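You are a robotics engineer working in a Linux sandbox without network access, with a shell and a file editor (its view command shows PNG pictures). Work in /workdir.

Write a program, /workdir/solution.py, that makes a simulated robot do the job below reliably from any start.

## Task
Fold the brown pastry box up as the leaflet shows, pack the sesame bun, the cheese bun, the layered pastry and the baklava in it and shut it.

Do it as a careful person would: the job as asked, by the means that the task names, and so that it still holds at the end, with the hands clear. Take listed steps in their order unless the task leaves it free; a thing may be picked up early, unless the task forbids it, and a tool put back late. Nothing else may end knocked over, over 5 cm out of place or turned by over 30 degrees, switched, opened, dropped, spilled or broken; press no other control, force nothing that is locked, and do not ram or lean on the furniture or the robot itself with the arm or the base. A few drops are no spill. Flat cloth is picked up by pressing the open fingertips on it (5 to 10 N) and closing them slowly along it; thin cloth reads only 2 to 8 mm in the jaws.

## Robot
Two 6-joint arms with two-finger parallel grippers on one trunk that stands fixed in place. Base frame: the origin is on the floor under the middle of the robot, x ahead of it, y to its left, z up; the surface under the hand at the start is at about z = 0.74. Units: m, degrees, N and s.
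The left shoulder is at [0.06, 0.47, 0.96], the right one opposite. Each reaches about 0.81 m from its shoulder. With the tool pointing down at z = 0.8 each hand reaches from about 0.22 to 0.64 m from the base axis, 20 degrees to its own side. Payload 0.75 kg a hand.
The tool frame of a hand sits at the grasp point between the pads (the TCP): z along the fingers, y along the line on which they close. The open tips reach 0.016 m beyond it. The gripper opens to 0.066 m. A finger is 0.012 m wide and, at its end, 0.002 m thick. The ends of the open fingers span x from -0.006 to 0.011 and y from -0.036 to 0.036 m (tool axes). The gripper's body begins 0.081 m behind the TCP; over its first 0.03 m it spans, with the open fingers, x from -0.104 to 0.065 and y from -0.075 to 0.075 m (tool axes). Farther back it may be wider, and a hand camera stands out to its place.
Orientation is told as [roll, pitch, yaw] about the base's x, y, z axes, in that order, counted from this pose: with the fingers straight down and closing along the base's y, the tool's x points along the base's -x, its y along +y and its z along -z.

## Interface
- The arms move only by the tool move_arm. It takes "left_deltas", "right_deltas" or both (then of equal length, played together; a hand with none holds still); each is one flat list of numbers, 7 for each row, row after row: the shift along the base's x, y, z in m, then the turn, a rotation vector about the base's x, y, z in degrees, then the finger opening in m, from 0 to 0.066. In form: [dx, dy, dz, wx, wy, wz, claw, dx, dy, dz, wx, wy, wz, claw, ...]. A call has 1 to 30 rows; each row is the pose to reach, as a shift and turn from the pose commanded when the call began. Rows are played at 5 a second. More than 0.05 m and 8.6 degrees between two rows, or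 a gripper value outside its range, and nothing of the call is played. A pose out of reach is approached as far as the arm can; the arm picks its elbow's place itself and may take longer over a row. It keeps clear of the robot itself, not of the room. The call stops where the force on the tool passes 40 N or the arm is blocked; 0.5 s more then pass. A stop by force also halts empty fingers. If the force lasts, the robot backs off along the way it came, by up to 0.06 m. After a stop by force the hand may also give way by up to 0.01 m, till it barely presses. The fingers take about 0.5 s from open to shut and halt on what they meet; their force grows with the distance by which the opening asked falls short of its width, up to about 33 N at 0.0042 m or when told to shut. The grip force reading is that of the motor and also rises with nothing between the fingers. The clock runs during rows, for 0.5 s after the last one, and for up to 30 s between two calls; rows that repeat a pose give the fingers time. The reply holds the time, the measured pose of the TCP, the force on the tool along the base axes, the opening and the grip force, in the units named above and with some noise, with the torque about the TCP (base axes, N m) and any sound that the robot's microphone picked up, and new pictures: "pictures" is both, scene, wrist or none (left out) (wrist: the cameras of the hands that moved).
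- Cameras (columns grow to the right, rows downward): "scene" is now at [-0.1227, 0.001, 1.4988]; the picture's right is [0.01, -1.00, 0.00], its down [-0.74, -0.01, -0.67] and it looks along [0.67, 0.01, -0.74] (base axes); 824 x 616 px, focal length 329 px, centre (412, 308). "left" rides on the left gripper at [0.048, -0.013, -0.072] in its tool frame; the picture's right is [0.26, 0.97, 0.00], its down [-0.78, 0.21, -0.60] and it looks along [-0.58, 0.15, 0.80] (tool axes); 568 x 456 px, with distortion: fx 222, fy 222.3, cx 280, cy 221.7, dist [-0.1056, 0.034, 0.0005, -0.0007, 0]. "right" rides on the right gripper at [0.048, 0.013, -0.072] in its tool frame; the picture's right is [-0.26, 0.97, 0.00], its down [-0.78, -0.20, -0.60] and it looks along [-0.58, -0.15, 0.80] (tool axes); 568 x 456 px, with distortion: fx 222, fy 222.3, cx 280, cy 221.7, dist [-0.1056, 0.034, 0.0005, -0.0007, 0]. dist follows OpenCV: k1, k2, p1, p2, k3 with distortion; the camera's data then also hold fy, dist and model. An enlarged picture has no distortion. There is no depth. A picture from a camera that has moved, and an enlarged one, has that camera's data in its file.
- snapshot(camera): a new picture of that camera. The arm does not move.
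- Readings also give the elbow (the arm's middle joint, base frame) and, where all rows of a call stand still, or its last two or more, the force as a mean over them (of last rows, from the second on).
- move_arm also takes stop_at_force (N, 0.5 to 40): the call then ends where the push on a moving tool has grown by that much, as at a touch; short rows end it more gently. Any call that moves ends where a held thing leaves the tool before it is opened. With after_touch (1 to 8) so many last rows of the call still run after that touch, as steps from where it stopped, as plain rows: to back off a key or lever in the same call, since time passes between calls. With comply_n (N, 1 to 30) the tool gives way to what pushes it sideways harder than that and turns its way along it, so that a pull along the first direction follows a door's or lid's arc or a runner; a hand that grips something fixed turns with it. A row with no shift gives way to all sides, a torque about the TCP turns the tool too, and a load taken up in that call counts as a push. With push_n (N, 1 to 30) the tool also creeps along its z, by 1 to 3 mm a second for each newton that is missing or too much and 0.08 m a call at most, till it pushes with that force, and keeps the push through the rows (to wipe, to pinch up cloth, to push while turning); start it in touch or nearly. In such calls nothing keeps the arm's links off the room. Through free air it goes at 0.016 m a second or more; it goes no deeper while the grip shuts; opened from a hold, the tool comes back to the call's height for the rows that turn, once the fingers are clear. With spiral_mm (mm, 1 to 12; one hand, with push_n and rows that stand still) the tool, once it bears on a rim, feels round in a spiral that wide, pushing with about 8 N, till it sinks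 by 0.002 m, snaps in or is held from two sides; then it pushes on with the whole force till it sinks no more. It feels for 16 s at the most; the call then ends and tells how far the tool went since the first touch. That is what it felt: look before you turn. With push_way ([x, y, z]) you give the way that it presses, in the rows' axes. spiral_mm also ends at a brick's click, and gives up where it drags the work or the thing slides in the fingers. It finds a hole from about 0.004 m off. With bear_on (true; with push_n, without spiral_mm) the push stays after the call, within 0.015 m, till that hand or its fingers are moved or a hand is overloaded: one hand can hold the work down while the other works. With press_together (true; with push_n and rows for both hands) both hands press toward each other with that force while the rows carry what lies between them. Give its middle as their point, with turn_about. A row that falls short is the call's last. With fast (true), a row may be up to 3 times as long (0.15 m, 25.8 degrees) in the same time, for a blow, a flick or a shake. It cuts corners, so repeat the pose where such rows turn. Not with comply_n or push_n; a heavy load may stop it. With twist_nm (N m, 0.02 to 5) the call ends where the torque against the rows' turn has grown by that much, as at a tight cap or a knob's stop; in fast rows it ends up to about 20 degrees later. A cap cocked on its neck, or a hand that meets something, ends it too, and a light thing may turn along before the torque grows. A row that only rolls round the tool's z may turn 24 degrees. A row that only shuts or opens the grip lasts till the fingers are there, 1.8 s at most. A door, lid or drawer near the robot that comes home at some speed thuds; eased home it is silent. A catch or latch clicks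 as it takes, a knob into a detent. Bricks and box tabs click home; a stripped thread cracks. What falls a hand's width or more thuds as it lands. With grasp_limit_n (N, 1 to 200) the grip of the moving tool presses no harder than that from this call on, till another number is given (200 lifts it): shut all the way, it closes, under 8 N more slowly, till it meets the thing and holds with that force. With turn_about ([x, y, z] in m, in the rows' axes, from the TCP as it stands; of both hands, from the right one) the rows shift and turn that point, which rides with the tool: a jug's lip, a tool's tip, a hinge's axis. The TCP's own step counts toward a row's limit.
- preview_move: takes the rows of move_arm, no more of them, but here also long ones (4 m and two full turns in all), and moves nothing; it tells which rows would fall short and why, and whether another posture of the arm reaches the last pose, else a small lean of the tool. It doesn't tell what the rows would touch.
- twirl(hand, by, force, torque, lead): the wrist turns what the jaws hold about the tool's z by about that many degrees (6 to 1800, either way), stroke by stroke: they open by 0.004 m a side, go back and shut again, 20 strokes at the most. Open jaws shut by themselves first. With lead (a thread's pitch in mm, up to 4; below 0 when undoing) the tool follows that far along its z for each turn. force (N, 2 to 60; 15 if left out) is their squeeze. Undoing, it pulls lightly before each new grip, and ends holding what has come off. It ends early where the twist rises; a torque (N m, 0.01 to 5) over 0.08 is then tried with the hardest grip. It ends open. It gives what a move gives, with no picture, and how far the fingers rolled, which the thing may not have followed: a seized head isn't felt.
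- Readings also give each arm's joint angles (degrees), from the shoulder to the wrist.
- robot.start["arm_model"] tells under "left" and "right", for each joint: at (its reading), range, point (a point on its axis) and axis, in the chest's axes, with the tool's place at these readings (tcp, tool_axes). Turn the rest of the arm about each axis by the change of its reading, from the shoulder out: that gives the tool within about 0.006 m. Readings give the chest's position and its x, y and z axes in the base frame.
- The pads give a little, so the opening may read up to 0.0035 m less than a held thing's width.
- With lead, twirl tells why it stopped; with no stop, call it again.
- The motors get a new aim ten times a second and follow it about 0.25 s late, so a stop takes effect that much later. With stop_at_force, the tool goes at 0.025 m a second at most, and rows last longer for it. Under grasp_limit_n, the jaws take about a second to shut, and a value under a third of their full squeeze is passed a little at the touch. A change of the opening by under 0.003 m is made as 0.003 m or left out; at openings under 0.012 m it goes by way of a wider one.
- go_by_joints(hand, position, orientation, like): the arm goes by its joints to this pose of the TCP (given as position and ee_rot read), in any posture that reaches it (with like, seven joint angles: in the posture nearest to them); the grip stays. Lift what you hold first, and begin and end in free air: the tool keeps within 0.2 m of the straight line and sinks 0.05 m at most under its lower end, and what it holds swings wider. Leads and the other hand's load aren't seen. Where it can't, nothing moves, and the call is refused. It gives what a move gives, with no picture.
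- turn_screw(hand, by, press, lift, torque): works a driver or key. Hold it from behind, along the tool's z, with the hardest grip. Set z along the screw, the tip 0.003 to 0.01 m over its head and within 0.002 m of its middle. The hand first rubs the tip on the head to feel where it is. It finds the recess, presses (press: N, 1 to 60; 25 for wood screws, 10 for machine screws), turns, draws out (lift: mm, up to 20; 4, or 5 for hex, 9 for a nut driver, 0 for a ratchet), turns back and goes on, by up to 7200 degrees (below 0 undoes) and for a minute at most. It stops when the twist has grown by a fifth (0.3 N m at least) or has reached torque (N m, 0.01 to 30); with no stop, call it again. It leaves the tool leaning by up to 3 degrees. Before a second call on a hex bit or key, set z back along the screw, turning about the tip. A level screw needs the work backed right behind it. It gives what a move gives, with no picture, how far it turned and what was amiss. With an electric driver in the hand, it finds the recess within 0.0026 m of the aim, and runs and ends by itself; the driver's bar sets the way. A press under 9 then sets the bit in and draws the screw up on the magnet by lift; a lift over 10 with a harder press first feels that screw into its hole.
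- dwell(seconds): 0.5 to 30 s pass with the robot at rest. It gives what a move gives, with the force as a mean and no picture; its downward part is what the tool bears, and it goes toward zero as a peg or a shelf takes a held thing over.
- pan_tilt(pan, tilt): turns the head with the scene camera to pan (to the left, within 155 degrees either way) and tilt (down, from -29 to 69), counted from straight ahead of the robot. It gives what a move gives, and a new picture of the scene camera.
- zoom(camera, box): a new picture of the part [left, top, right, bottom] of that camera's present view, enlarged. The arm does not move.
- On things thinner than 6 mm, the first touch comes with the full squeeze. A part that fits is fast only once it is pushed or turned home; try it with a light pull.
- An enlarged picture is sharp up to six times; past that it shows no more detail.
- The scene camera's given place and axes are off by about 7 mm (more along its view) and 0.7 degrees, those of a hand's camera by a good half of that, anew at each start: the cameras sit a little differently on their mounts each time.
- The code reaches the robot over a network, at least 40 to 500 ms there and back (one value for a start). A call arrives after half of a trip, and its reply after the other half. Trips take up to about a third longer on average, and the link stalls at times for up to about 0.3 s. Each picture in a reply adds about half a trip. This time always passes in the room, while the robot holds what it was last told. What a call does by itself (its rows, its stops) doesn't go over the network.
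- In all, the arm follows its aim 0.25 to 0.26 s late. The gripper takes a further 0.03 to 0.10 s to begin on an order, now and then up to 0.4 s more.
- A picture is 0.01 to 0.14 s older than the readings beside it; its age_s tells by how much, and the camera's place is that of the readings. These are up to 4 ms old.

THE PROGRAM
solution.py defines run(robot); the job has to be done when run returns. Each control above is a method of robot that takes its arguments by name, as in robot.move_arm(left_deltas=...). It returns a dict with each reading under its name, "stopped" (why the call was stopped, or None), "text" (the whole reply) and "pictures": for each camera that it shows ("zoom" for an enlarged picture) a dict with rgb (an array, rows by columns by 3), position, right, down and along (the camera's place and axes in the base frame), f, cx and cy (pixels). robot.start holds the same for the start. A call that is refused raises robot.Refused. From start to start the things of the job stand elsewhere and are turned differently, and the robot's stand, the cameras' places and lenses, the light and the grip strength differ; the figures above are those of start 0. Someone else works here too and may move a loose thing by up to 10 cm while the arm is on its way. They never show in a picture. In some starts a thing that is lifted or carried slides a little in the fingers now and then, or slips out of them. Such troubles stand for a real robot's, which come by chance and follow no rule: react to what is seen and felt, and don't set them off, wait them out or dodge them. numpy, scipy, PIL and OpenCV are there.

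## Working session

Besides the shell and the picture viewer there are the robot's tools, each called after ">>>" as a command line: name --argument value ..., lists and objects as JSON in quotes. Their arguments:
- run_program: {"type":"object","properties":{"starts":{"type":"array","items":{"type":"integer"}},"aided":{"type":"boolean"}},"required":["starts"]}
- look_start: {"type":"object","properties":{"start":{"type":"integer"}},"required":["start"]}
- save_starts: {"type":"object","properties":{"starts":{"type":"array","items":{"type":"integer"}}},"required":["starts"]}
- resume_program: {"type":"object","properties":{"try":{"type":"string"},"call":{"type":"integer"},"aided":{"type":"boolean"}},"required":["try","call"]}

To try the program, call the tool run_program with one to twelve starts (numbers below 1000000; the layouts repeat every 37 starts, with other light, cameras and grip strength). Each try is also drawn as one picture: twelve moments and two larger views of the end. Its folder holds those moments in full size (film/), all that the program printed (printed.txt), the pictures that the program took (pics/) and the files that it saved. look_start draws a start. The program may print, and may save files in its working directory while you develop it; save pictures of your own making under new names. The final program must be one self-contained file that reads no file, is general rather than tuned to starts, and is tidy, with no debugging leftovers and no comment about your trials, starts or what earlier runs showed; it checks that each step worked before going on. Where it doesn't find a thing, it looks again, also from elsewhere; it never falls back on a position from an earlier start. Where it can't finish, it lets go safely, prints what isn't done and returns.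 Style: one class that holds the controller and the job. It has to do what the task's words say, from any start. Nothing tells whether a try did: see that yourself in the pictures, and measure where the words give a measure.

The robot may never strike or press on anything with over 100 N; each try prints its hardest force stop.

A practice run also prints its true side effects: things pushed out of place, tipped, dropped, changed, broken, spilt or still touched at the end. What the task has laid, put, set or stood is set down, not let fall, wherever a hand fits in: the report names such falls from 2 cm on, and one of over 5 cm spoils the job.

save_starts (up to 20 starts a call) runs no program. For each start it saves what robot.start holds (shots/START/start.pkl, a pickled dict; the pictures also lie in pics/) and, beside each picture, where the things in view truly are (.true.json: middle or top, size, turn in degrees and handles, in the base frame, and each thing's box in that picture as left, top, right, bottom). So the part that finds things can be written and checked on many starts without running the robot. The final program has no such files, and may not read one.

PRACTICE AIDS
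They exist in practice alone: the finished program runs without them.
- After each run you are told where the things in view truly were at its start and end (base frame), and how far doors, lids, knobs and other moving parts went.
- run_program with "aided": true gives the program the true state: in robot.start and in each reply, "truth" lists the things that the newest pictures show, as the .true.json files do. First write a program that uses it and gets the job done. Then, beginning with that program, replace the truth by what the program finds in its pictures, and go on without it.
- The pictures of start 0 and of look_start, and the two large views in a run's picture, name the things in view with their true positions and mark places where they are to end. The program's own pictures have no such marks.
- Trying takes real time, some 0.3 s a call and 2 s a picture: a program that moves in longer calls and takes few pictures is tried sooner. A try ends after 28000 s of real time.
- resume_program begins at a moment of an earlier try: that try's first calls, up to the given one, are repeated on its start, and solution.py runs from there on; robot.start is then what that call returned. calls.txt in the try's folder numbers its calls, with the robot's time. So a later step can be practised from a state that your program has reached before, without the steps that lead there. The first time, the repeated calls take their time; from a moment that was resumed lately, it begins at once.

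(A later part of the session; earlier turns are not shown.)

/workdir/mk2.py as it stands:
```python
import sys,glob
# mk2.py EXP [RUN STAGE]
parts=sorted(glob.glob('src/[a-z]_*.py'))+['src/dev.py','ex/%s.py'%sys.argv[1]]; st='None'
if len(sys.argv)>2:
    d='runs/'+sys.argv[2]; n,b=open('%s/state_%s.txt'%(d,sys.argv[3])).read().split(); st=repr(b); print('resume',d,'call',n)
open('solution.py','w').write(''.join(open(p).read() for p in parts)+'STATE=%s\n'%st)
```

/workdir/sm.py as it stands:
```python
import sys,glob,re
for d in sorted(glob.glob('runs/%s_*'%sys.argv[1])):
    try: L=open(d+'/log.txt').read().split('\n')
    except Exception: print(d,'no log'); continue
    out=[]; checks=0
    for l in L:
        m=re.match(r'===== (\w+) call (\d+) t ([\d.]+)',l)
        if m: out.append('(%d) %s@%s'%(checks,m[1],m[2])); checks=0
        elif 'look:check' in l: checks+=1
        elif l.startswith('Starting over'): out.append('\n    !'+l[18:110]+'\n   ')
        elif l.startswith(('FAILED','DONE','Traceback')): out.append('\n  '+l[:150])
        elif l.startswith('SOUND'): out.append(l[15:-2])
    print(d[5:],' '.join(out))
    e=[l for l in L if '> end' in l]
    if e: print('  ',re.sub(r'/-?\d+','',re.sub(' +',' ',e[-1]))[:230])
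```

View /workdir/m.png

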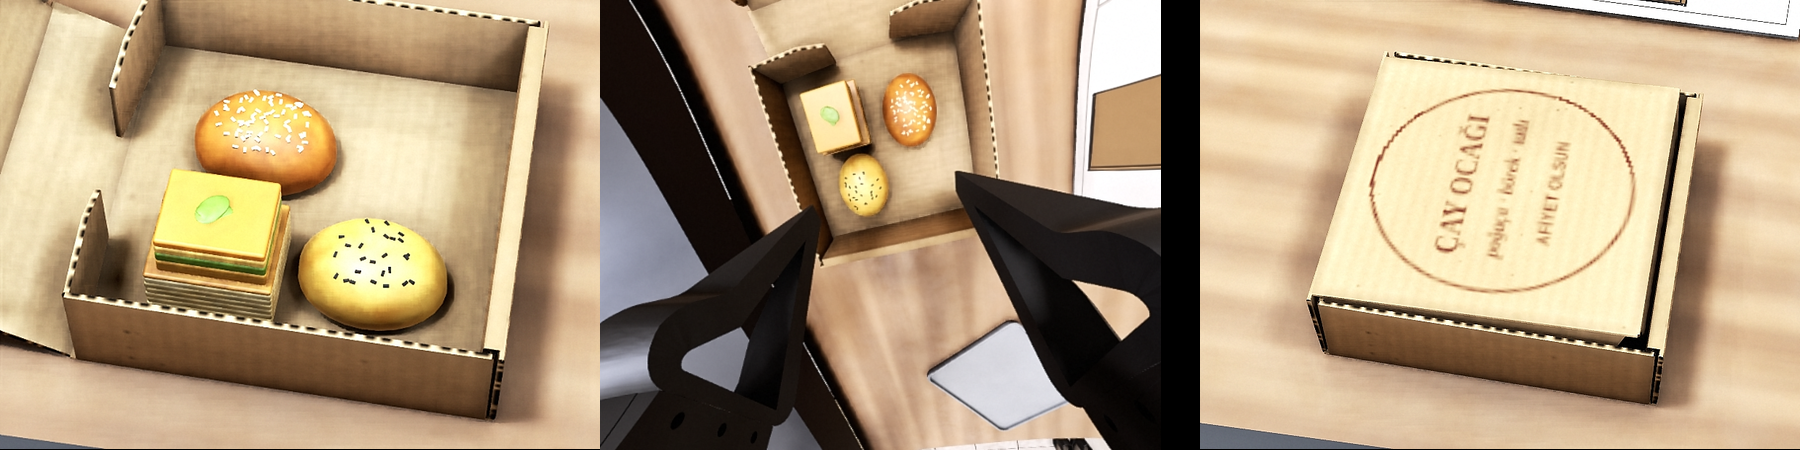

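```bash
cd /workdir && python3 mk2.py full
```

```text
(no output)
```

>>> run_program --starts '[37,39,40,43,44,45,47,48,49,51,52,75]' --aided true

```text
start 37: the program ran to its end; ended at 1215 s after 399 calls; force stops 0; side effects: none; picture: runs/089_start37/film.png
truly, at the start (base frame, m): brown pastry box middle [0.399, 0.134, 0.741], turned 0.0 degrees; sesame bun middle [0.601, -0.232, 0.759], turned 80.0 degrees; brown pastry box inside top [0.399, 0.135, 0.743], turned 0.0 degrees; cheese bun middle [0.514, -0.133, 0.759], turned 80.0 degrees; layered pastry middle [0.616, -0.151, 0.757], turned 80.0 degrees; baklava middle [0.499, -0.214, 0.756], turned 80.0 degrees; brown pastry box left side middle [0.286, 0.133, 0.741], turned to 0.0 degrees (shut 90.0, open 0.0); brown pastry box left front ear middle [0.287, 0.015, 0.741], turned to -0.0 degrees (shut 90.0, open 0.0); brown pastry box front wall middle [0.4, 0.015, 0.741], turned to -0.0 degrees (shut 90.0, open 0.0); brown pastry box wall top middle [0.401, -0.014, 0.741], turned to -0.0 degrees (shut 90.0, open 0.0); brown pastry box left back ear middle [0.286, 0.25, 0.741], turned to 0.0 degrees (shut 90.0, open 0.0); brown pastry box inner wall middle [0.401, -0.044, 0.741], turned to -0.0 degrees (shut 90.0, open 0.0); brown pastry box back wall middle [0.399, 0.252, 0.741], turned to -0.0 degrees (shut 90.0, open 0.0); brown pastry box right side middle [0.513, 0.135, 0.741], turned to 0.0 degrees (shut 90.0, open 0.0); brown pastry box right front ear middle [0.513, 0.017, 0.741], turned to -0.0 degrees (shut 90.0, open 0.0); brown pastry box right back ear middle [0.512, 0.252, 0.741], turned to 0.0 degrees (shut 90.0, open 0.0)
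truly, at the end (base frame, m): brown pastry box middle [0.348, 0.104, 0.741], turned 0.0 degrees; brown pastry box inside top [0.348, 0.106, 0.743], turned 0.0 degrees; brown pastry box back wall middle [0.347, 0.197, 0.768], turned to 87.6 degrees (shut 90.0, open 0.0); brown pastry box left back ear middle [0.29, 0.192, 0.768], turned to 89.5 degrees (shut 90.0, open 0.0); brown pastry box right back ear middle [0.405, 0.193, 0.768], turned to 89.5 degrees (shut 90.0, open 0.0)
truly, parts that move: brown pastry box left side turns from 90 (shut) to 0 (open) degrees: 0 at the start, 0 to 160.6 on the way, 89.7 at the end; brown pastry box left front ear turns from 90 (shut) to 0 (open) degrees: -0 at the start, -77.3 to 152.1 on the way, 89.6 at the end; brown pastry box front wall turns from 90 (shut) to 0 (open) degrees: -0 at the start, -3.2 to 90.5 on the way, 89.5 at the end; brown pastry box wall top turns from 90 (shut) to 0 (open) degrees: -0 at the start, -0.1 to 95 on the way, 91.7 at the end; brown pastry box left back ear turns from 90 (shut) to 0 (open) degrees: 0 at the start, -77.3 to 154.2 on the way, 89.5 at the end; brown pastry box inner wall turns from 90 (shut) to 0 (open) degrees: -0 at the start, -0 to 110.2 on the way, 87.5 at the end; brown pastry box back wall turns from 90 (shut) to 0 (open) degrees: -0 at the start, -0 to 87.6 on the way, 87.6 at the end; brown pastry box right side turns from 90 (shut) to 0 (open) degrees: 0 at the start, 0 to 161.4 on the way, 89.8 at the end

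start 39: the program ran to its end; ended at 1037 s after 374 calls; force stops 0; side effects: none; picture: runs/089_start39/film.png
truly, at the start (base frame, m): brown pastry box middle [0.34, 0.149, 0.741], turned -10.0 degrees; sesame bun middle [0.328, -0.268, 0.759], turned 34.0 degrees; brown pastry box inside top [0.34, 0.151, 0.743], turned -10.0 degrees; cheese bun middle [0.337, -0.136, 0.759], turned 34.0 degrees; layered pastry middle [0.396, -0.222, 0.757], turned 34.0 degrees; baklava middle [0.27, -0.182, 0.756], turned 34.0 degrees; brown pastry box front wall middle [0.32, 0.033, 0.741], turned to -0.0 degrees (shut 90.0, open 0.0); brown pastry box wall top middle [0.315, 0.003, 0.741], turned to -0.0 degrees (shut 90.0, open 0.0); brown pastry box right front ear middle [0.432, 0.014, 0.741], turned to -0.0 degrees (shut 90.0, open 0.0); brown pastry box right side middle [0.452, 0.13, 0.741], turned to -0.0 degrees (shut 90.0, open 0.0); brown pastry box inner wall middle [0.31, -0.026, 0.741], turned to -0.0 degrees (shut 90.0, open 0.0); brown pastry box left front ear middle [0.209, 0.052, 0.741], turned to -0.0 degrees (shut 90.0, open 0.0); brown pastry box left side middle [0.228, 0.168, 0.741], turned to -0.0 degrees (shut 90.0, open 0.0); pastry pan middle [0.333, -0.202, 0.744], turned 34.0 degrees; brown pastry box back wall middle [0.36, 0.266, 0.741], turned to -0.0 degrees (shut 90.0, open 0.0); brown pastry box right back ear middle [0.471, 0.246, 0.741], turned to 0.0 degrees (shut 90.0, open 0.0)
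truly, at the end (base frame, m): brown pastry box middle [0.354, 0.095, 0.742], turned 0.0 degrees; brown pastry box inside top [0.354, 0.096, 0.743], turned 0.0 degrees; red napkin middle [0.579, 0.675, 0.761], its own corners [[0.563, 0.674, 0.751], [0.668, 0.68, 0.741], [0.531, 0.612, 0.752], [0.474, 0.661, 0.741]], 18% lying open; brown pastry box back wall middle [0.354, 0.187, 0.768], turned to 87.5 degrees (shut 90.0, open 0.0); brown pastry box left back ear middle [0.297, 0.183, 0.768], turned to 89.5 degrees (shut 90.0, open 0.0); pastry pan middle [0.334, -0.211, 0.744], turned 33.0 degrees; brown pastry box right back ear middle [0.411, 0.183, 0.768], turned to 89.5 degrees (shut 90.0, open 0.0)
truly, parts that move: brown pastry box front wall turns from 90 (shut) to 0 (open) degrees: -0 at the start, -1.9 to 90.5 on the way, 89.5 at the end; brown pastry box wall top turns from 90 (shut) to 0 (open) degrees: -0 at the start, -0.1 to 95 on the way, 94.9 at the end; brown pastry box right front ear turns from 90 (shut) to 0 (open) degrees: -0 at the start, -78.9 to 149.3 on the way, 89.6 at the end; brown pastry box right side turns from 90 (shut) to 0 (open) degrees: -0 at the start, -0 to 161.3 on the way, 90 at the end; brown pastry box inner wall turns from 90 (shut) to 0 (open) degrees: -0 at the start, -0 to 102.6 on the way, 84.3 at the end; brown pastry box left front ear turns from 90 (shut) to 0 (open) degrees: -0 at the start, -78.4 to 150.9 on the way, 89.6 at the end; brown pastry box left side turns from 90 (shut) to 0 (open) degrees: -0 at the start, -0 to 161 on the way, 90 at the end; brown pastry box back wall turns from 90 (shut) to 0 (open) degrees: -0 at the start, -0.1 to 87.5 on the way, 87.5 at the end

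start 40: the program ran to its end; ended at 1280 s after 419 calls; force stops 0; side effects: none; picture: runs/089_start40/film.png
truly, at the start (base frame, m): brown pastry box middle [0.373, 0.034, 0.741], turned -3.0 degrees; sesame bun middle [0.315, -0.263, 0.759], turned -158.0 degrees; brown pastry box inside top [0.373, 0.036, 0.743], turned -3.0 degrees; cheese bun middle [0.279, -0.391, 0.759], turned -158.0 degrees; layered pastry middle [0.239, -0.294, 0.757], turned -158.0 degrees; baklava middle [0.355, -0.36, 0.756], turned -158.0 degrees; brown pastry box left side middle [0.26, 0.04, 0.741], turned to 0.0 degrees (shut 90.0, open 0.0); brown pastry box left front ear middle [0.254, -0.077, 0.741], turned to -0.0 degrees (shut 90.0, open 0.0); brown pastry box front wall middle [0.367, -0.084, 0.741], turned to -0.0 degrees (shut 90.0, open 0.0); brown pastry box wall top middle [0.365, -0.114, 0.741], turned to -0.0 degrees (shut 90.0, open 0.0); pastry pan middle [0.297, -0.327, 0.744], turned -158.0 degrees; brown pastry box inner wall middle [0.364, -0.143, 0.741], turned to -0.0 degrees (shut 90.0, open 0.0); brown pastry box left back ear middle [0.266, 0.158, 0.741], turned to 0.0 degrees (shut 90.0, open 0.0); brown pastry box back wall middle [0.379, 0.152, 0.741], turned to -0.0 degrees (shut 90.0, open 0.0); brown pastry box right side middle [0.486, 0.028, 0.741], turned to 0.0 degrees (shut 90.0, open 0.0); brown pastry box right front ear middle [0.48, -0.089, 0.741], turned to -0.0 degrees (shut 90.0, open 0.0)
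truly, at the end (base frame, m): brown pastry box middle [0.359, 0.108, 0.741], turned -2.0 degrees; brown pastry box inside top [0.359, 0.11, 0.743], turned -2.0 degrees; pastry pan middle [0.297, -0.327, 0.744], turned -158.0 degrees; red napkin middle [0.579, 0.625, 0.761], its own corners [[0.563, 0.625, 0.751], [0.668, 0.63, 0.741], [0.531, 0.562, 0.752], [0.474, 0.611, 0.741]], 18% lying open; brown pastry box left back ear middle [0.306, 0.199, 0.768], turned to 89.5 degrees (shut 90.0, open 0.0); brown pastry box back wall middle [0.363, 0.201, 0.768], turned to 87.7 degrees (shut 90.0, open 0.0); brown pastry box right back ear middle [0.42, 0.194, 0.768], turned to 89.5 degrees (shut 90.0, open 0.0)
truly, parts that move: brown pastry box left side turns from 90 (shut) to 0 (open) degrees: 0 at the start, 0 to 160.8 on the way, 89.8 at the end; brown pastry box left front ear turns from 90 (shut) to 0 (open) degrees: -0 at the start, -77.7 to 152.2 on the way, 89.6 at the end; brown pastry box front wall turns from 90 (shut) to 0 (open) degrees: -0 at the start, -2.3 to 90.5 on the way, 89.5 at the end; brown pastry box wall top turns from 90 (shut) to 0 (open) degrees: -0 at the start, -0.1 to 95.1 on the way, 93.8 at the end; brown pastry box inner wall turns from 90 (shut) to 0 (open) degrees: -0 at the start, -0 to 109.7 on the way, 85.4 at the end; brown pastry box left back ear turns from 90 (shut) to 0 (open) degrees: 0 at the start, -77.6 to 153.6 on the way, 89.5 at the end; brown pastry box back wall turns from 90 (shut) to 0 (open) degrees: -0 at the start, -0 to 87.7 on the way, 87.7 at the end; brown pastry box right side turns from 90 (shut) to 0 (open) degrees: 0 at the start, 0 to 161.3 on the way, 90 at the end

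start 43: the program ran to its end; ended at 1112 s after 429 calls; force stops 2, the hardest at 40 N; side effects: none; picture: runs/089_start43/film.png
truly, at the start (base frame, m): brown pastry box middle [0.328, 0.223, 0.741], turned 7.0 degrees; sesame bun middle [0.439, -0.078, 0.759], turned -151.0 degrees; brown pastry box inside top [0.327, 0.225, 0.743], turned 7.0 degrees; cheese bun middle [0.418, -0.208, 0.759], turned -151.0 degrees; layered pastry middle [0.368, -0.118, 0.757], turned -151.0 degrees; baklava middle [0.49, -0.169, 0.756], turned -151.0 degrees; pastry pan middle [0.429, -0.143, 0.744], turned -151.0 degrees; brown pastry box front wall middle [0.342, 0.106, 0.741], turned to -0.0 degrees (shut 90.0, open 0.0); brown pastry box right side middle [0.44, 0.237, 0.741], turned to -0.0 degrees (shut 90.0, open 0.0); brown pastry box right front ear middle [0.454, 0.12, 0.741], turned to -0.0 degrees (shut 90.0, open 0.0); brown pastry box wall top middle [0.346, 0.076, 0.741], turned to -0.0 degrees (shut 90.0, open 0.0); brown pastry box inner wall middle [0.349, 0.047, 0.741], turned to -0.0 degrees (shut 90.0, open 0.0); brown pastry box left side middle [0.215, 0.209, 0.741], turned to -0.0 degrees (shut 90.0, open 0.0); brown pastry box left front ear middle [0.23, 0.093, 0.741], turned to -0.0 degrees (shut 90.0, open 0.0); brown pastry box back wall middle [0.313, 0.341, 0.741], turned to -0.0 degrees (shut 90.0, open 0.0); brown pastry box right back ear middle [0.425, 0.354, 0.741], turned to 0.0 degrees (shut 90.0, open 0.0)
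truly, at the end (base frame, m): brown pastry box middle [0.345, 0.104, 0.741], turned 0.0 degrees; brown pastry box inside top [0.345, 0.106, 0.743], turned 0.0 degrees; brown pastry box back wall middle [0.345, 0.197, 0.768], turned to 87.6 degrees (shut 90.0, open 0.0); brown pastry box left back ear middle [0.288, 0.193, 0.768], turned to 89.5 degrees (shut 90.0, open 0.0); brown pastry box right back ear middle [0.402, 0.192, 0.768], turned to 89.5 degrees (shut 90.0, open 0.0)
truly, parts that move: brown pastry box front wall turns from 90 (shut) to 0 (open) degrees: -0 at the start, -1.6 to 90.4 on the way, 89.5 at the end; brown pastry box right side turns from 90 (shut) to 0 (open) degrees: -0 at the start, -0 to 161.5 on the way, 90 at the end; brown pastry box right front ear turns from 90 (shut) to 0 (open) degrees: -0 at the start, -78.9 to 151.8 on the way, 89.6 at the end; brown pastry box wall top turns from 90 (shut) to 0 (open) degrees: -0 at the start, -0.1 to 95 on the way, 92.4 at the end; brown pastry box inner wall turns from 90 (shut) to 0 (open) degrees: -0 at the start, -0.1 to 109.9 on the way, 86.8 at the end; brown pastry box left side turns from 90 (shut) to 0 (open) degrees: -0 at the start, -0 to 161.4 on the way, 90.6 at the end; brown pastry box left front ear turns from 90 (shut) to 0 (open) degrees: -0 at the start, -78.9 to 151.7 on the way, 89.6 at the end; brown pastry box back wall turns from 90 (shut) to 0 (open) degrees: -0 at the start, -0.3 to 87.6 on the way, 87.6 at the end

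start 44: the program ran to its end; ended at 762 s after 305 calls; force stops 0; side effects: none; picture: runs/089_start44/film.png
truly, at the start (base frame, m): brown pastry box middle [0.502, 0.209, 0.741], turned 5.0 degrees; sesame bun middle [0.556, -0.139, 0.759], turned 137.0 degrees; brown pastry box inside top [0.502, 0.211, 0.743], turned 5.0 degrees; cheese bun middle [0.425, -0.159, 0.759], turned 137.0 degrees; layered pastry middle [0.496, -0.083, 0.757], turned 137.0 degrees; baklava middle [0.484, -0.215, 0.756], turned 137.0 degrees; brown pastry box left front ear middle [0.401, 0.082, 0.741], turned to -0.0 degrees (shut 90.0, open 0.0); brown pastry box left side middle [0.39, 0.199, 0.741], turned to 0.0 degrees (shut 90.0, open 0.0); brown pastry box front wall middle [0.514, 0.092, 0.741], turned to -0.0 degrees (shut 90.0, open 0.0); brown pastry box wall top middle [0.517, 0.062, 0.741], turned to -0.0 degrees (shut 90.0, open 0.0); brown pastry box inner wall middle [0.519, 0.033, 0.741], turned to -0.0 degrees (shut 90.0, open 0.0); brown pastry box left back ear middle [0.379, 0.316, 0.741], turned to 0.0 degrees (shut 90.0, open 0.0); pastry pan middle [0.49, -0.149, 0.744], turned 137.0 degrees; brown pastry box back wall middle [0.491, 0.327, 0.741], turned to -0.0 degrees (shut 90.0, open 0.0); brown pastry box right front ear middle [0.626, 0.103, 0.741], turned to -0.0 degrees (shut 90.0, open 0.0); brown pastry box right side middle [0.615, 0.22, 0.741], turned to 0.0 degrees (shut 90.0, open 0.0)
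truly, at the end (base frame, m): brown pastry box middle [0.385, 0.178, 0.742], turned 0.0 degrees; sesame bun middle [0.556, -0.139, 0.759], turned 137.0 degrees; brown pastry box inside top [0.385, 0.18, 0.743], turned 0.0 degrees; cheese bun middle [0.425, -0.159, 0.759], turned 137.0 degrees; layered pastry middle [0.496, -0.083, 0.757], turned 137.0 degrees; baklava middle [0.484, -0.215, 0.756], turned 137.0 degrees; brown pastry box lid flap middle [0.384, 0.518, 0.742], turned to 0.2 degrees (shut 90.0, open 0.0); brown pastry box left lid wing middle [0.281, 0.412, 0.742], turned to 0.1 degrees (shut 90.0, open 0.0); brown pastry box lid middle [0.384, 0.409, 0.741], turned to 0.1 degrees (shut 90.0, open 0.0); brown pastry box right lid wing middle [0.487, 0.413, 0.742], turned to 0.2 degrees (shut 90.0, open 0.0); brown pastry box back wall middle [0.385, 0.296, 0.742], turned to -0.1 degrees (shut 90.0, open 0.0); brown pastry box left back ear middle [0.274, 0.295, 0.73], turned to -0.0 degrees (shut 90.0, open 0.0); brown pastry box right back ear middle [0.491, 0.288, 0.768], turned to -42.7 degrees (shut 90.0, open 0.0)
truly, parts that move: brown pastry box left front ear turns from 90 (shut) to 0 (open) degrees: -0 at the start, -0 to 6.4 on the way, 1.1 at the end; brown pastry box left side turns from 90 (shut) to 0 (open) degrees: 0 at the start, -53.5 to 0 on the way, -26.4 at the end; brown pastry box front wall turns from 90 (shut) to 0 (open) degrees: -0 at the start, -0 to 6.7 on the way, 0.9 at the end; brown pastry box wall top turns from 90 (shut) to 0 (open) degrees: -0 at the start, -0 to 1.3 on the way, 1.2 at the end; brown pastry box inner wall turns from 90 (shut) to 0 (open) degrees: -0 at the start, -0 to 1.4 on the way, 1.3 at the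 end; brown pastry box left back ear turns from 90 (shut) to 0 (open) degrees: 0 at the start, 0 to 0 on the way, -0 at the end; brown pastry box back wall turns from 90 (shut) to 0 (open) degrees: -0 at the start, -2.2 to 0.3 on the way, -0.1 at the end; brown pastry box right front ear turns from 90 (shut) to 0 (open) degrees: -0 at the start, -78.9 to -0 on the way, -42.5 at the end

start 45: the program ran to its end; ended at 1021 s after 372 calls; force stops 0; side effects: none; picture: runs/089_start45/film.png
truly, at the start (base frame, m): brown pastry box middle [0.357, 0.08, 0.741], turned -9.0 degrees; sesame bun middle [0.424, -0.33, 0.759], turned 119.0 degrees; brown pastry box inside top [0.357, 0.082, 0.743], turned -9.0 degrees; cheese bun middle [0.293, -0.309, 0.759], turned 119.0 degrees; layered pastry middle [0.384, -0.259, 0.757], turned 119.0 degrees; baklava middle [0.333, -0.381, 0.756], turned 119.0 degrees; brown pastry box front wall middle [0.337, -0.037, 0.741], turned to -0.0 degrees (shut 90.0, open 0.0); brown pastry box left front ear middle [0.226, -0.017, 0.741], turned to -0.0 degrees (shut 90.0, open 0.0); brown pastry box wall top middle [0.332, -0.066, 0.741], turned to -0.0 degrees (shut 90.0, open 0.0); brown pastry box inner wall middle [0.328, -0.095, 0.741], turned to -0.0 degrees (shut 90.0, open 0.0); brown pastry box left side middle [0.245, 0.099, 0.741], turned to 0.0 degrees (shut 90.0, open 0.0); pastry pan middle [0.358, -0.32, 0.744], turned 119.0 degrees; brown pastry box right front ear middle [0.449, -0.054, 0.741], turned to -0.0 degrees (shut 90.0, open 0.0); brown pastry box right side middle [0.468, 0.062, 0.741], turned to 0.0 degrees (shut 90.0, open 0.0); brown pastry box back wall middle [0.376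, 0.197, 0.741], turned to -0.0 degrees (shut 90.0, open 0.0); brown pastry box left back ear middle [0.264, 0.215, 0.741], turned to 0.0 degrees (shut 90.0, open 0.0)
truly, at the end (base frame, m): brown pastry box middle [0.347, 0.102, 0.742], turned 0.0 degrees; brown pastry box inside top [0.347, 0.104, 0.743], turned 0.0 degrees; pastry pan middle [0.358, -0.32, 0.744], turned 119.0 degrees; red napkin middle [0.579, 0.625, 0.761], its own corners [[0.563, 0.625, 0.751], [0.668, 0.63, 0.741], [0.531, 0.562, 0.752], [0.474, 0.611, 0.741]], 18% lying open; brown pastry box back wall middle [0.346, 0.195, 0.768], turned to 87.6 degrees (shut 90.0, open 0.0); brown pastry box left back ear middle [0.289, 0.19, 0.768], turned to 89.5 degrees (shut 90.0, open 0.0); brown pastry box right back ear middle [0.404, 0.191, 0.768], turned to 89.5 degrees (shut 90.0, open 0.0)
truly, parts that move: brown pastry box front wall turns from 90 (shut) to 0 (open) degrees: -0 at the start, -3.2 to 90.4 on the way, 89.5 at the end; brown pastry box left front ear turns from 90 (shut) to 0 (open) degrees: -0 at the start, -75.5 to 153 on the way, 89.6 at the end; brown pastry box wall top turns from 90 (shut) to 0 (open) degrees: -0 at the start, -0.1 to 95.1 on the way, 94.9 at the end; brown pastry box inner wall turns from 90 (shut) to 0 (open) degrees: -0 at the start, -0 to 109.5 on the way, 84.4 at the end; brown pastry box left side turns from 90 (shut) to 0 (open) degrees: 0 at the start, 0 to 160.1 on the way, 90.1 at the end; brown pastry box right front ear turns from 90 (shut) to 0 (open) degrees: -0 at the start, -78.8 to 150.1 on the way, 89.6 at the end; brown pastry box right side turns from 90 (shut) to 0 (open) degrees: 0 at the start, 0 to 161.1 on the way, 90.1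 at the end; brown pastry box back wall turns from 90 (shut) to 0 (open) degrees: -0 at the start, -0 to 87.6 on the way, 87.6 at the end

start 47: the program ran to its end; ended at 1139 s after 401 calls; force stops 0; side effects: none; picture: runs/089_start47/film.png
truly, at the start (base frame, m): brown pastry box middle [0.405, 0.191, 0.741], turned -6.0 degrees; sesame bun middle [0.431, -0.24, 0.759], turned 146.0 degrees; brown pastry box inside top [0.406, 0.193, 0.743], turned -6.0 degrees; cheese bun middle [0.305, -0.28, 0.759], turned 146.0 degrees; layered pastry middle [0.364, -0.194, 0.757], turned 146.0 degrees; baklava middle [0.372, -0.326, 0.756], turned 146.0 degrees; pastry pan middle [0.368, -0.26, 0.744], turned 146.0 degrees; brown pastry box left front ear middle [0.282, 0.085, 0.741], turned to -0.0 degrees (shut 90.0, open 0.0); brown pastry box front wall middle [0.394, 0.073, 0.741], turned to -0.0 degrees (shut 90.0, open 0.0); brown pastry box wall top middle [0.391, 0.043, 0.741], turned to -0.0 degrees (shut 90.0, open 0.0); brown pastry box left side middle [0.293, 0.202, 0.741], turned to 0.0 degrees (shut 90.0, open 0.0); brown pastry box inner wall middle [0.388, 0.014, 0.741], turned to -0.0 degrees (shut 90.0, open 0.0); brown pastry box right front ear middle [0.507, 0.063, 0.741], turned to -0.0 degrees (shut 90.0, open 0.0); brown pastry box right side middle [0.518, 0.18, 0.741], turned to 0.0 degrees (shut 90.0, open 0.0); brown pastry box left back ear middle [0.304, 0.319, 0.741], turned to 0.0 degrees (shut 90.0, open 0.0); brown pastry box back wall middle [0.417, 0.309, 0.741], turned to -0.0 degrees (shut 90.0, open 0.0)
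truly, at the end (base frame, m): brown pastry box middle [0.34, 0.102, 0.741], turned 0.0 degrees; brown pastry box inside top [0.34, 0.104, 0.743], turned 0.0 degrees; pastry pan middle [0.369, -0.26, 0.744], turned 145.0 degrees; brown pastry box back wall middle [0.339, 0.195, 0.768], turned to 87.5 degrees (shut 90.0, open 0.0); brown pastry box left back ear middle [0.282, 0.19, 0.768], turned to 89.5 degrees (shut 90.0, open 0.0); brown pastry box right back ear middle [0.397, 0.191, 0.768], turned to 89.5 degrees (shut 90.0, open 0.0)
truly, parts that move: brown pastry box left front ear turns from 90 (shut) to 0 (open) degrees: -0 at the start, -78.9 to 152.5 on the way, 89.6 at the end; brown pastry box front wall turns from 90 (shut) to 0 (open) degrees: -0 at the start, -0.4 to 90.5 on the way, 89.5 at the end; brown pastry box wall top turns from 90 (shut) to 0 (open) degrees: -0 at the start, -0 to 95.1 on the way, 92 at the end; brown pastry box left side turns from 90 (shut) to 0 (open) degrees: 0 at the start, 0 to 161.2 on the way, 89.5 at the end; brown pastry box inner wall turns from 90 (shut) to 0 (open) degrees: -0 at the start, -0 to 109.8 on the way, 87.2 at the end; brown pastry box right front ear turns from 90 (shut) to 0 (open) degrees: -0 at the start, -78.9 to 151.3 on the way, 89.6 at the end; brown pastry box right side turns from 90 (shut) to 0 (open) degrees: 0 at the start, 0 to 161.4 on the way, 89.9 at the end; brown pastry box left back ear turns from 90 (shut) to 0 (open) degrees: 0 at the start, -78.9 to 154.3 on the way, 89.5 at the end

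start 48: the program ran to its end; ended at 1108 s after 384 calls; force stops 0; side effects: none; picture: runs/089_start48/film.png
truly, at the start (base frame, m): brown pastry box middle [0.322, 0.151, 0.741], turned 19.0 degrees; sesame bun middle [0.297, -0.23, 0.759], turned -9.0 degrees; brown pastry box inside top [0.322, 0.153, 0.743], turned 19.0 degrees; cheese bun middle [0.395, -0.14, 0.759], turned -9.0 degrees; layered pastry middle [0.378, -0.243, 0.757], turned -9.0 degrees; baklava middle [0.314, -0.127, 0.756], turned -9.0 degrees; brown pastry box front wall middle [0.361, 0.039, 0.741], turned to -0.0 degrees (shut 90.0, open 0.0); brown pastry box right side middle [0.429, 0.188, 0.741], turned to -0.0 degrees (shut 90.0, open 0.0); brown pastry box wall top middle [0.37, 0.011, 0.741], turned to -0.0 degrees (shut 90.0, open 0.0); brown pastry box left side middle [0.215, 0.114, 0.741], turned to 0.0 degrees (shut 90.0, open 0.0); pastry pan middle [0.346, -0.185, 0.744], turned -9.0 degrees; brown pastry box right front ear middle [0.467, 0.077, 0.741], turned to -0.0 degrees (shut 90.0, open 0.0); brown pastry box left front ear middle [0.254, 0.003, 0.741], turned to -0.0 degrees (shut 90.0, open 0.0); brown pastry box inner wall middle [0.38, -0.017, 0.741], turned to -0.0 degrees (shut 90.0, open 0.0); brown pastry box back wall middle [0.284, 0.263, 0.741], turned to -0.0 degrees (shut 90.0, open 0.0); brown pastry box right back ear middle [0.391, 0.299, 0.741], turned to 0.0 degrees (shut 90.0, open 0.0)
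truly, at the end (base frame, m): brown pastry box middle [0.355, 0.094, 0.741], turned 0.0 degrees; brown pastry box inside top [0.355, 0.095, 0.743], turned 0.0 degrees; brown pastry box left back ear middle [0.298, 0.183, 0.768], turned to 89.5 degrees (shut 90.0, open 0.0); brown pastry box back wall middle [0.356, 0.186, 0.768], turned to 87.7 degrees (shut 90.0, open 0.0); pastry pan middle [0.348, -0.196, 0.744], turned -10.0 degrees; red napkin middle [0.579, 0.725, 0.761], its own corners [[0.563, 0.724, 0.751], [0.668, 0.73, 0.741], [0.531, 0.662, 0.752], [0.474, 0.711, 0.741]], 18% lying open
truly, parts that move: brown pastry box front wall turns from 90 (shut) to 0 (open) degrees: -0 at the start, -1.7 to 90.5 on the way, 89.5 at the end; brown pastry box right side turns from 90 (shut) to 0 (open) degrees: -0 at the start, -0 to 161.4 on the way, 90.1 at the end; brown pastry box wall top turns from 90 (shut) to 0 (open) degrees: -0 at the start, -0.1 to 95 on the way, 91.4 at the end; brown pastry box left side turns from 90 (shut) to 0 (open) degrees: 0 at the start, 0 to 160.4 on the way, 89.6 at the end; brown pastry box right front ear turns from 90 (shut) to 0 (open) degrees: -0 at the start, -78.9 to 152 on the way, 89.6 at the end; brown pastry box left front ear turns from 90 (shut) to 0 (open) degrees: -0 at the start, -76.5 to 152.8 on the way, 89.6 at the end; brown pastry box inner wall turns from 90 (shut) to 0 (open) degrees: -0 at the start, -0 to 109.7 on the way, 87.9 at the end; brown pastry box back wall turns from 90 (shut) to 0 (open) degrees: -0 at the start, -0.2 to 87.7 on the way, 87.7 at the end

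start 49: the program ran to its end; ended at 1035 s after 372 calls; force stops 0; side effects: none; picture: runs/089_start49/film.png
truly, at the start (base frame, m): brown pastry box middle [0.358, 0.095, 0.741], turned 25.0 degrees; sesame bun middle [0.454, -0.371, 0.759], turned 3.0 degrees; brown pastry box inside top [0.357, 0.097, 0.743], turned 25.0 degrees; cheese bun middle [0.532, -0.264, 0.759], turned 3.0 degrees; layered pastry middle [0.536, -0.367, 0.757], turned 3.0 degrees; baklava middle [0.45, -0.267, 0.756], turned 3.0 degrees; brown pastry box left side middle [0.255, 0.048, 0.741], turned to 0.0 degrees (shut 90.0, open 0.0); pastry pan middle [0.493, -0.317, 0.744], turned 3.0 degrees; brown pastry box left front ear middle [0.305, -0.059, 0.741], turned to -0.0 degrees (shut 90.0, open 0.0); brown pastry box front wall middle [0.408, -0.012, 0.741], turned to -0.0 degrees (shut 90.0, open 0.0); brown pastry box wall top middle [0.421, -0.039, 0.741], turned to -0.0 degrees (shut 90.0, open 0.0); brown pastry box inner wall middle [0.433, -0.065, 0.741], turned to -0.0 degrees (shut 90.0, open 0.0); brown pastry box left back ear middle [0.206, 0.154, 0.741], turned to 0.0 degrees (shut 90.0, open 0.0); brown pastry box back wall middle [0.308, 0.203, 0.741], turned to -0.0 degrees (shut 90.0, open 0.0); brown pastry box right side middle [0.46, 0.143, 0.741], turned to -0.0 degrees (shut 90.0, open 0.0); brown pastry box right front ear middle [0.51, 0.037, 0.741], turned to -0.0 degrees (shut 90.0, open 0.0)
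truly, at the end (base frame, m): brown pastry box middle [0.349, 0.101, 0.741], turned 0.0 degrees; brown pastry box inside top [0.349, 0.102, 0.743], turned 0.0 degrees; pastry pan middle [0.493, -0.317, 0.744], turned 3.0 degrees; brown pastry box left back ear middle [0.292, 0.189, 0.768], turned to 89.6 degrees (shut 90.0, open 0.0); brown pastry box back wall middle [0.349, 0.192, 0.768], turned to 90.0 degrees (shut 90.0, open 0.0); red napkin middle [0.629, 0.625, 0.761], its own corners [[0.613, 0.625, 0.751], [0.718, 0.63, 0.741], [0.581, 0.562, 0.752], [0.524, 0.611, 0.741]], 18% lying open; brown pastry box right back ear middle [0.407, 0.189, 0.768], turned to 89.6 degrees (shut 90.0, open 0.0)
truly, parts that move: brown pastry box left side turns from 90 (shut) to 0 (open) degrees: 0 at the start, 0 to 160.6 on the way, 89.2 at the end; brown pastry box left front ear turns from 90 (shut) to 0 (open) degrees: -0 at the start, -77 to 150.5 on the way, 89.6 at the end; brown pastry box front wall turns from 90 (shut) to 0 (open) degrees: -0 at the start, -2.5 to 90.4 on the way, 89.5 at the end; brown pastry box wall top turns from 90 (shut) to 0 (open) degrees: -0 at the start, -0.1 to 95 on the way, 90.3 at the end; brown pastry box inner wall turns from 90 (shut) to 0 (open) degrees: -0 at the start, -0 to 109.8 on the way, 88.9 at the end; brown pastry box left back ear turns from 90 (shut) to 0 (open) degrees: 0 at the start, -76.9 to 155.3 on the way, 89.6 at the end; brown pastry box back wall turns from 90 (shut) to 0 (open) degrees: -0 at the start, -0.1 to 90 on the way, 90 at the end; brown pastry box right side turns from 90 (shut) to 0 (open) degrees: -0 at the start, -0 to 161.4 on the way, 90 at the end

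start 51: the program ran to its end; ended at 1215 s after 451 calls; force stops 0; side effects: none; picture: runs/089_start51/film.png
truly, at the start (base frame, m): brown pastry box middle [0.384, 0.146, 0.741], turned 28.0 degrees; sesame bun middle [0.34, -0.296, 0.759], turned 15.0 degrees; brown pastry box inside top [0.383, 0.148, 0.743], turned 28.0 degrees; cheese bun middle [0.392, -0.174, 0.759], turned 15.0 degrees; layered pastry middle [0.419, -0.274, 0.757], turned 15.0 degrees; baklava middle [0.313, -0.196, 0.756], turned 15.0 degrees; brown pastry box left side middle [0.284, 0.093, 0.741], turned to 0.0 degrees (shut 90.0, open 0.0); brown pastry box left front ear middle [0.34, -0.011, 0.741], turned to -0.0 degrees (shut 90.0, open 0.0); brown pastry box front wall middle [0.44, 0.042, 0.741], turned to -0.0 degrees (shut 90.0, open 0.0); brown pastry box wall top middle [0.454, 0.016, 0.741], turned to -0.0 degrees (shut 90.0, open 0.0); pastry pan middle [0.366, -0.235, 0.744], turned 15.0 degrees; brown pastry box inner wall middle [0.468, -0.01, 0.741], turned to -0.0 degrees (shut 90.0, open 0.0); brown pastry box left back ear middle [0.229, 0.196, 0.741], turned to 0.0 degrees (shut 90.0, open 0.0); brown pastry box back wall middle [0.328, 0.25, 0.741], turned to -0.0 degrees (shut 90.0, open 0.0); brown pastry box right side middle [0.484, 0.2, 0.741], turned to -0.0 degrees (shut 90.0, open 0.0); brown pastry box right front ear middle [0.539, 0.096, 0.741], turned to -0.0 degrees (shut 90.0, open 0.0)
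truly, at the end (base frame, m): brown pastry box middle [0.346, 0.104, 0.741], turned 0.0 degrees; brown pastry box inside top [0.346, 0.106, 0.743], turned 0.0 degrees; pastry pan middle [0.366, -0.235, 0.744], turned 15.0 degrees; brown pastry box back wall middle [0.346, 0.197, 0.768], turned to 87.5 degrees (shut 90.0, open 0.0); brown pastry box left back ear middle [0.289, 0.192, 0.768], turned to 89.5 degrees (shut 90.0, open 0.0); brown pastry box right back ear middle [0.403, 0.192, 0.768], turned to 89.5 degrees (shut 90.0, open 0.0)
truly, parts that move: brown pastry box left side turns from 90 (shut) to 0 (open) degrees: 0 at the start, 0 to 161.4 on the way, 89.8 at the end; brown pastry box left front ear turns from 90 (shut) to 0 (open) degrees: -0 at the start, -78.9 to 151.7 on the way, 89.6 at the end; brown pastry box front wall turns from 90 (shut) to 0 (open) degrees: -0 at the start, -1.6 to 90.5 on the way, 89.5 at the end; brown pastry box wall top turns from 90 (shut) to 0 (open) degrees: -0 at the start, -0.1 to 95.1 on the way, 92.5 at the end; brown pastry box inner wall turns from 90 (shut) to 0 (open) degrees: -0 at the start, -0 to 109.3 on the way, 86.7 at the end; brown pastry box left back ear turns from 90 (shut) to 0 (open) degrees: 0 at the start, -78.9 to 153.9 on the way, 89.5 at the end; brown pastry box back wall turns from 90 (shut) to 0 (open) degrees: -0 at the start, -0 to 87.5 on the way, 87.5 at the end; brown pastry box right side turns from 90 (shut) to 0 (open) degrees: -0 at the start, -0 to 161.4 on the way, 89.9 at the end

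start 52: the program ran to its end; ended at 1056 s after 413 calls; force stops 0; side effects: none; picture: runs/089_start52/film.png
truly, at the start (base frame, m): brown pastry box middle [0.415, 0.09, 0.741], turned 30.0 degrees; sesame bun middle [0.511, -0.316, 0.759], turned -29.0 degrees; brown pastry box inside top [0.415, 0.092, 0.743], turned 30.0 degrees; cheese bun middle [0.633, -0.264, 0.759], turned -29.0 degrees; layered pastry middle [0.583, -0.355, 0.757], turned -29.0 degrees; baklava middle [0.561, -0.225, 0.756], turned -29.0 degrees; brown pastry box left side middle [0.317, 0.033, 0.741], turned to 0.0 degrees (shut 90.0, open 0.0); brown pastry box left front ear middle [0.376, -0.068, 0.741], turned to -0.0 degrees (shut 90.0, open 0.0); brown pastry box front wall middle [0.475, -0.012, 0.741], turned to -0.0 degrees (shut 90.0, open 0.0); brown pastry box left back ear middle [0.259, 0.135, 0.741], turned to 0.0 degrees (shut 90.0, open 0.0); brown pastry box wall top middle [0.49, -0.038, 0.741], turned to -0.0 degrees (shut 90.0, open 0.0); brown pastry box back wall middle [0.356, 0.192, 0.741], turned to -0.0 degrees (shut 90.0, open 0.0); brown pastry box inner wall middle [0.504, -0.064, 0.741], turned to -0.0 degrees (shut 90.0, open 0.0); brown pastry box right side middle [0.513, 0.147, 0.741], turned to -0.0 degrees (shut 90.0, open 0.0); brown pastry box right front ear middle [0.572, 0.045, 0.741], turned to -0.0 degrees (shut 90.0, open 0.0); pastry pan middle [0.572, -0.29, 0.744], turned -29.0 degrees
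truly, at the end (base frame, m): brown pastry box middle [0.344, 0.106, 0.741], turned 0.0 degrees; brown pastry box inside top [0.344, 0.108, 0.743], turned 0.0 degrees; brown pastry box back wall middle [0.344, 0.199, 0.768], turned to 87.6 degrees (shut 90.0, open 0.0); brown pastry box left back ear middle [0.286, 0.194, 0.768], turned to 89.5 degrees (shut 90.0, open 0.0); brown pastry box right back ear middle [0.401, 0.194, 0.768], turned to 89.5 degrees (shut 90.0, open 0.0)
truly, parts that move: brown pastry box left side turns from 90 (shut) to 0 (open) degrees: 0 at the start, 0 to 160.2 on the way, 89.5 at the end; brown pastry box left front ear turns from 90 (shut) to 0 (open) degrees: -0 at the start, -75.9 to 152.8 on the way, 89.6 at the end; brown pastry box front wall turns from 90 (shut) to 0 (open) degrees: -0 at the start, -2.9 to 90.5 on the way, 89.5 at the end; brown pastry box left back ear turns from 90 (shut) to 0 (open) degrees: 0 at the start, -75.9 to 152.6 on the way, 89.5 at the end; brown pastry box wall top turns from 90 (shut) to 0 (open) degrees: -0 at the start, -0.1 to 95 on the way, 91.7 at the end; brown pastry box back wall turns from 90 (shut) to 0 (open) degrees: -0 at the start, -0 to 87.6 on the way, 87.6 at the end; brown pastry box inner wall turns from 90 (shut) to 0 (open) degrees: -0 at the start, -0 to 109.8 on the way, 87.6 at the end; brown pastry box right side turns from 90 (shut) to 0 (open) degrees: -0 at the start, -0 to 161.4 on the way, 89.8 at the end

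start 75: the program ran to its end; ended at 1136 s after 416 calls; force stops 0; side effects: none; picture: runs/089_start75/film.png
truly, at the start (base frame, m): brown pastry box middle [0.452, 0.129, 0.741], turned -12.0 degrees; sesame bun middle [0.425, -0.237, 0.759], turned -153.0 degrees; brown pastry box inside top [0.452, 0.131, 0.743], turned -12.0 degrees; cheese bun middle [0.399, -0.367, 0.759], turned -153.0 degrees; layered pastry middle [0.352, -0.274, 0.757], turned -153.0 degrees; baklava middle [0.472, -0.33, 0.756], turned -153.0 degrees; pastry pan middle [0.412, -0.302, 0.744], turned -153.0 degrees; brown pastry box left front ear middle [0.317, 0.038, 0.741], turned to -0.0 degrees (shut 90.0, open 0.0); brown pastry box left side middle [0.341, 0.153, 0.741], turned to 0.0 degrees (shut 90.0, open 0.0); brown pastry box front wall middle [0.427, 0.013, 0.741], turned to -0.0 degrees (shut 90.0, open 0.0); brown pastry box wall top middle [0.421, -0.016, 0.741], turned to -0.0 degrees (shut 90.0, open 0.0); brown pastry box inner wall middle [0.415, -0.045, 0.741], turned to -0.0 degrees (shut 90.0, open 0.0); brown pastry box left back ear middle [0.366, 0.268, 0.741], turned to 0.0 degrees (shut 90.0, open 0.0); brown pastry box right front ear middle [0.538, -0.01, 0.741], turned to -0.0 degrees (shut 90.0, open 0.0); brown pastry box right side middle [0.563, 0.105, 0.741], turned to 0.0 degrees (shut 90.0, open 0.0); brown pastry box back wall middle [0.477, 0.245, 0.741], turned to -0.0 degrees (shut 90.0, open 0.0)
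truly, at the end (base frame, m): brown pastry box middle [0.349, 0.101, 0.741], turned -1.0 degrees; brown pastry box inside top [0.349, 0.102, 0.743], turned -1.0 degrees; pastry pan middle [0.412, -0.302, 0.744], turned -153.0 degrees; brown pastry box back wall middle [0.35, 0.194, 0.768], turned to 87.5 degrees (shut 90.0, open 0.0); brown pastry box left back ear middle [0.293, 0.19, 0.768], turned to 89.4 degrees (shut 90.0, open 0.0); brown pastry box right back ear middle [0.407, 0.189, 0.768], turned to 89.5 degrees (shut 90.0, open 0.0)
truly, parts that move: brown pastry box left front ear turns from 90 (shut) to 0 (open) degrees: -0 at the start, -77.9 to 150.8 on the way, 89.6 at the end; brown pastry box left side turns from 90 (shut) to 0 (open) degrees: 0 at the start, 0 to 160.8 on the way, 89.5 at the end; brown pastry box front wall turns from 90 (shut) to 0 (open) degrees: -0 at the start, -2.6 to 90.4 on the way, 89.5 at the end; brown pastry box wall top turns from 90 (shut) to 0 (open) degrees: -0 at the start, -0.1 to 95 on the way, 91 at the end; brown pastry box inner wall turns from 90 (shut) to 0 (open) degrees: -0 at the start, -0 to 109.2 on the way, 88.2 at the end; brown pastry box left back ear turns from 90 (shut) to 0 (open) degrees: 0 at the start, -77.8 to 154.9 on the way, 89.4 at the end; brown pastry box right front ear turns from 90 (shut) to 0 (open) degrees: -0 at the start, -78.9 to 152 on the way, 89.6 at the end; brown pastry box right side turns from 90 (shut) to 0 (open) degrees: 0 at the start, 0 to 161.3 on the way, 90.1 at the end
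```

```bash
cd /workdir && cp -r src src_v089 && python3 sm.py 089 | cut -c1-260 | head -70
```

```text
089_start37 (0) s0@0 (0) s1@19 (3) s2@109 (4) s3@150 click, click (4) s4@224 (3) s5@255 (4) s6@288 (1) s7@299 (5) s8@378 (1) end@398 
  DONE t 1206.8
    > end [399] true [0.348, 0.104, 0.741] 0.0 tilt 0 est-true [-1.1 -7.4] -0.1 fw=89.5? top=91.7? in=87.5? bw=88 lid=92? flap=87? S+=90? S-=90? W+=90? W-=90? E+f=90? E+b=90 E-f=90? E-b=90
089_start39 (0) s0@0 (0) s1@19 (3) s2@100 (4) s3@141 click, click (3) s4@195 (3) s5@226 (4) s6@259 (1) s7@270 (5) s8@353 (1) end@373 
  DONE t 1028.9
    > end [374] true [0.354, 0.095, 0.742] 0.0 tilt 0 est-true [-6.3 2. ] -0.1 fw=89.5? top=94.9? in=84.3? bw=88 lid=92? flap=88? S+=90? S-=90? W+=89? W-=90? E+f=90? E+b=90 E-f=90? E-b=90
089_start40 (0) s0@0 (0) s1@19 (3) s2@127 (4) s3@168 click, click (4) s4@241 (3) s5@272 (4) s6@305 (1) s7@316 (5) s8@399 (1) end@418 
  DONE t 1269.5
    > end [419] true [0.359, 0.108, 0.741] -2.0 tilt 0 est-true [-4.9 -2.4] -2.0 fw=89.5? top=93.8? in=85.4? bw=88 lid=94? flap=86? S+=90? S-=90? W+=90? W-=90? E+f=90? E+b=90 E-f=90? E-b=90
089_start43 (0) s0@0 (0) s1@19 
    !the arm was stopped: stopped in row 17 (left hand): the force on the tool passed its limit a
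    (3) s2@133 (4) s3@174 
    !the arm was stopped: stopped in row 4 (left hand): the force on the tool passed its limit at
    click, click (3) s4@242 (3) s5@282 (4) s6@315 (1) s7@326 (5) s8@409 (1) end@428 
  DONE t 1104.3
    > end [429] true [0.345, 0.104, 0.741] 0.0 tilt 0 est-true [ 2.7 -4.9] -0.6 fw=89.5? top=92.4? in=86.8? bw=88 lid=92? flap=88? S+=90? S-=91? W+=89? W-=90? E+f=90? E+b=90 E-f=90? E-b=90
089_start44 (0) s0@0 (0) s1@19 
  FAILED raising the sides a side does not stay up
    > end [305] true [0.385, 0.178, 0.742] 0.0 tilt 0 est-true [ 3. -1.7] -0.4 top=1.2? in=1.3? S+=90? S-=-26? E+f=-42? E+b=-43 E-f=1?
089_start45 (0) s0@0 (0) s1@19 (3) s2@100 (4) s3@141 click, click (3) s4@194 (3) s5@225 (4) s6@258 (1) s7@269 (5) s8@352 (1) end@371 
  DONE t 1013.3
    > end [372] true [0.347, 0.102, 0.742] 0.0 tilt 0 est-true [ 0. -1.7] 0.1 fw=89.5? top=94.9? in=84.4? bw=88 lid=93? flap=87? S+=90? S-=90? W+=90? W-=90? E+f=90? E+b=90 E-f=90? E-b=90
089_start47 (0) s0@0 (0) s1@19 (3) s2@109 (4) s3@150 click, click (4) s4@221 (3) s5@252 (4) s6@285 (1) s7@296 (5) s8@381 (1) end@400 
  DONE t 1130.0
    > end [401] true [0.34, 0.102, 0.741] 0.0 tilt 0 est-true [ 3.7 -1.7] -0.0 fw=89.5? top=92.0? in=87.2? bw=88 lid=92? flap=88? S+=90? S-=90? W+=90? W-=90? E+f=90? E+b=90 E-f=90? E-b=90
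089_start48 (0) s0@0 (0) s1@19 (3) s2@109 (4) s3@150 click, click (3) s4@203 (3) s5@234 (4) s6@268 (1) s7@279 (5) s8@364 (1) end@383 
  DONE t 1100.1
    > end [384] true [0.355, 0.094, 0.741] 0.0 tilt 0 est-true [-2.4 -2.7] -0.5 fw=89.5? top=91.4? in=87.9? bw=88 lid=94? flap=86? S+=90? S-=90? W+=89? W-=89? E+f=90? E+b=88? E-f=90? E-b=90
089_start49 (0) s0@0 (0) s1@19 (3) s2@100 (4) s3@141 click, click (3) s4@194 (3) s5@225 (4) s6@258 (1) s7@269 (5) s8@352 (1) end@371 
  DONE t 1026.2
    > end [372] true [0.349, 0.101, 0.741] 0.0 tilt 0 est-true [-2.6 -1.6] -0.4 fw=89.5? top=90.3? in=88.9? bw=90 lid=92? flap=88? S+=90? S-=89? W+=90? W-=90? E+f=90? E+b=90 E-f=90? E-b=90
089_start51 (0) s0@0 (0) s1@19 (3) s2@160 (4) s3@201 click, click (4) s4@273 (3) s5@304 (4) s6@337 (1) s7@348 (5) s8@431 (1) end@450 
  DONE t 1206.5
    > end [451] true [0.346, 0.104, 0.741] 0.0 tilt 0 est-true [ 2.3 -2.8] -0.4 fw=89.5? top=92.5? in=86.7? bw=88 lid=92? flap=88? S+=90? S-=90? W+=90? W-=90? E+f=90? E+b=90 E-f=90? E-b=90
089_start52 (0) s0@0 (0) s1@19 (3) s2@120 (4) s3@161 click, click (4) s4@234 (3) s5@265 (4) s6@298 (1) s7@309 (5) s8@393 (1) end@412 
  DONE t 1047.5
    > end [413] true [0.344, 0.106, 0.741] 0.0 tilt 0 est-true [-3.1 -7.5] -0.0 fw=89.5? top=91.7? in=87.6? bw=88 lid=92? flap=88? S+=90? S-=90? W+=90? W-=89? E+f=90? E+b=90 E-f=90? E-b=90
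089_start75 (0) s0@0 (0) s1@19 (3) s2@117 (4) s3@158 click, click (3) s4@211 (3) s5@242 (4) s6@275 (1) s7@286 
    !the arm was stopped: stopped in row 6 (right hand): the held thing left the tool; the comman
    (6) s8@394 (1) end@415 
  DONE t 1128.6
    > end [416] true [0.349, 0.101, 0.741] -1.0 tilt 0 est-true [-7.7 -4.7] -0.8 fw=89.5? top=91.0? in=88.2? bw=88 lid=91? flap=88? S+=90? S-=90? W+=90? W-=89? E+f=90? E+b=90 E-f=90? E-b=89
```

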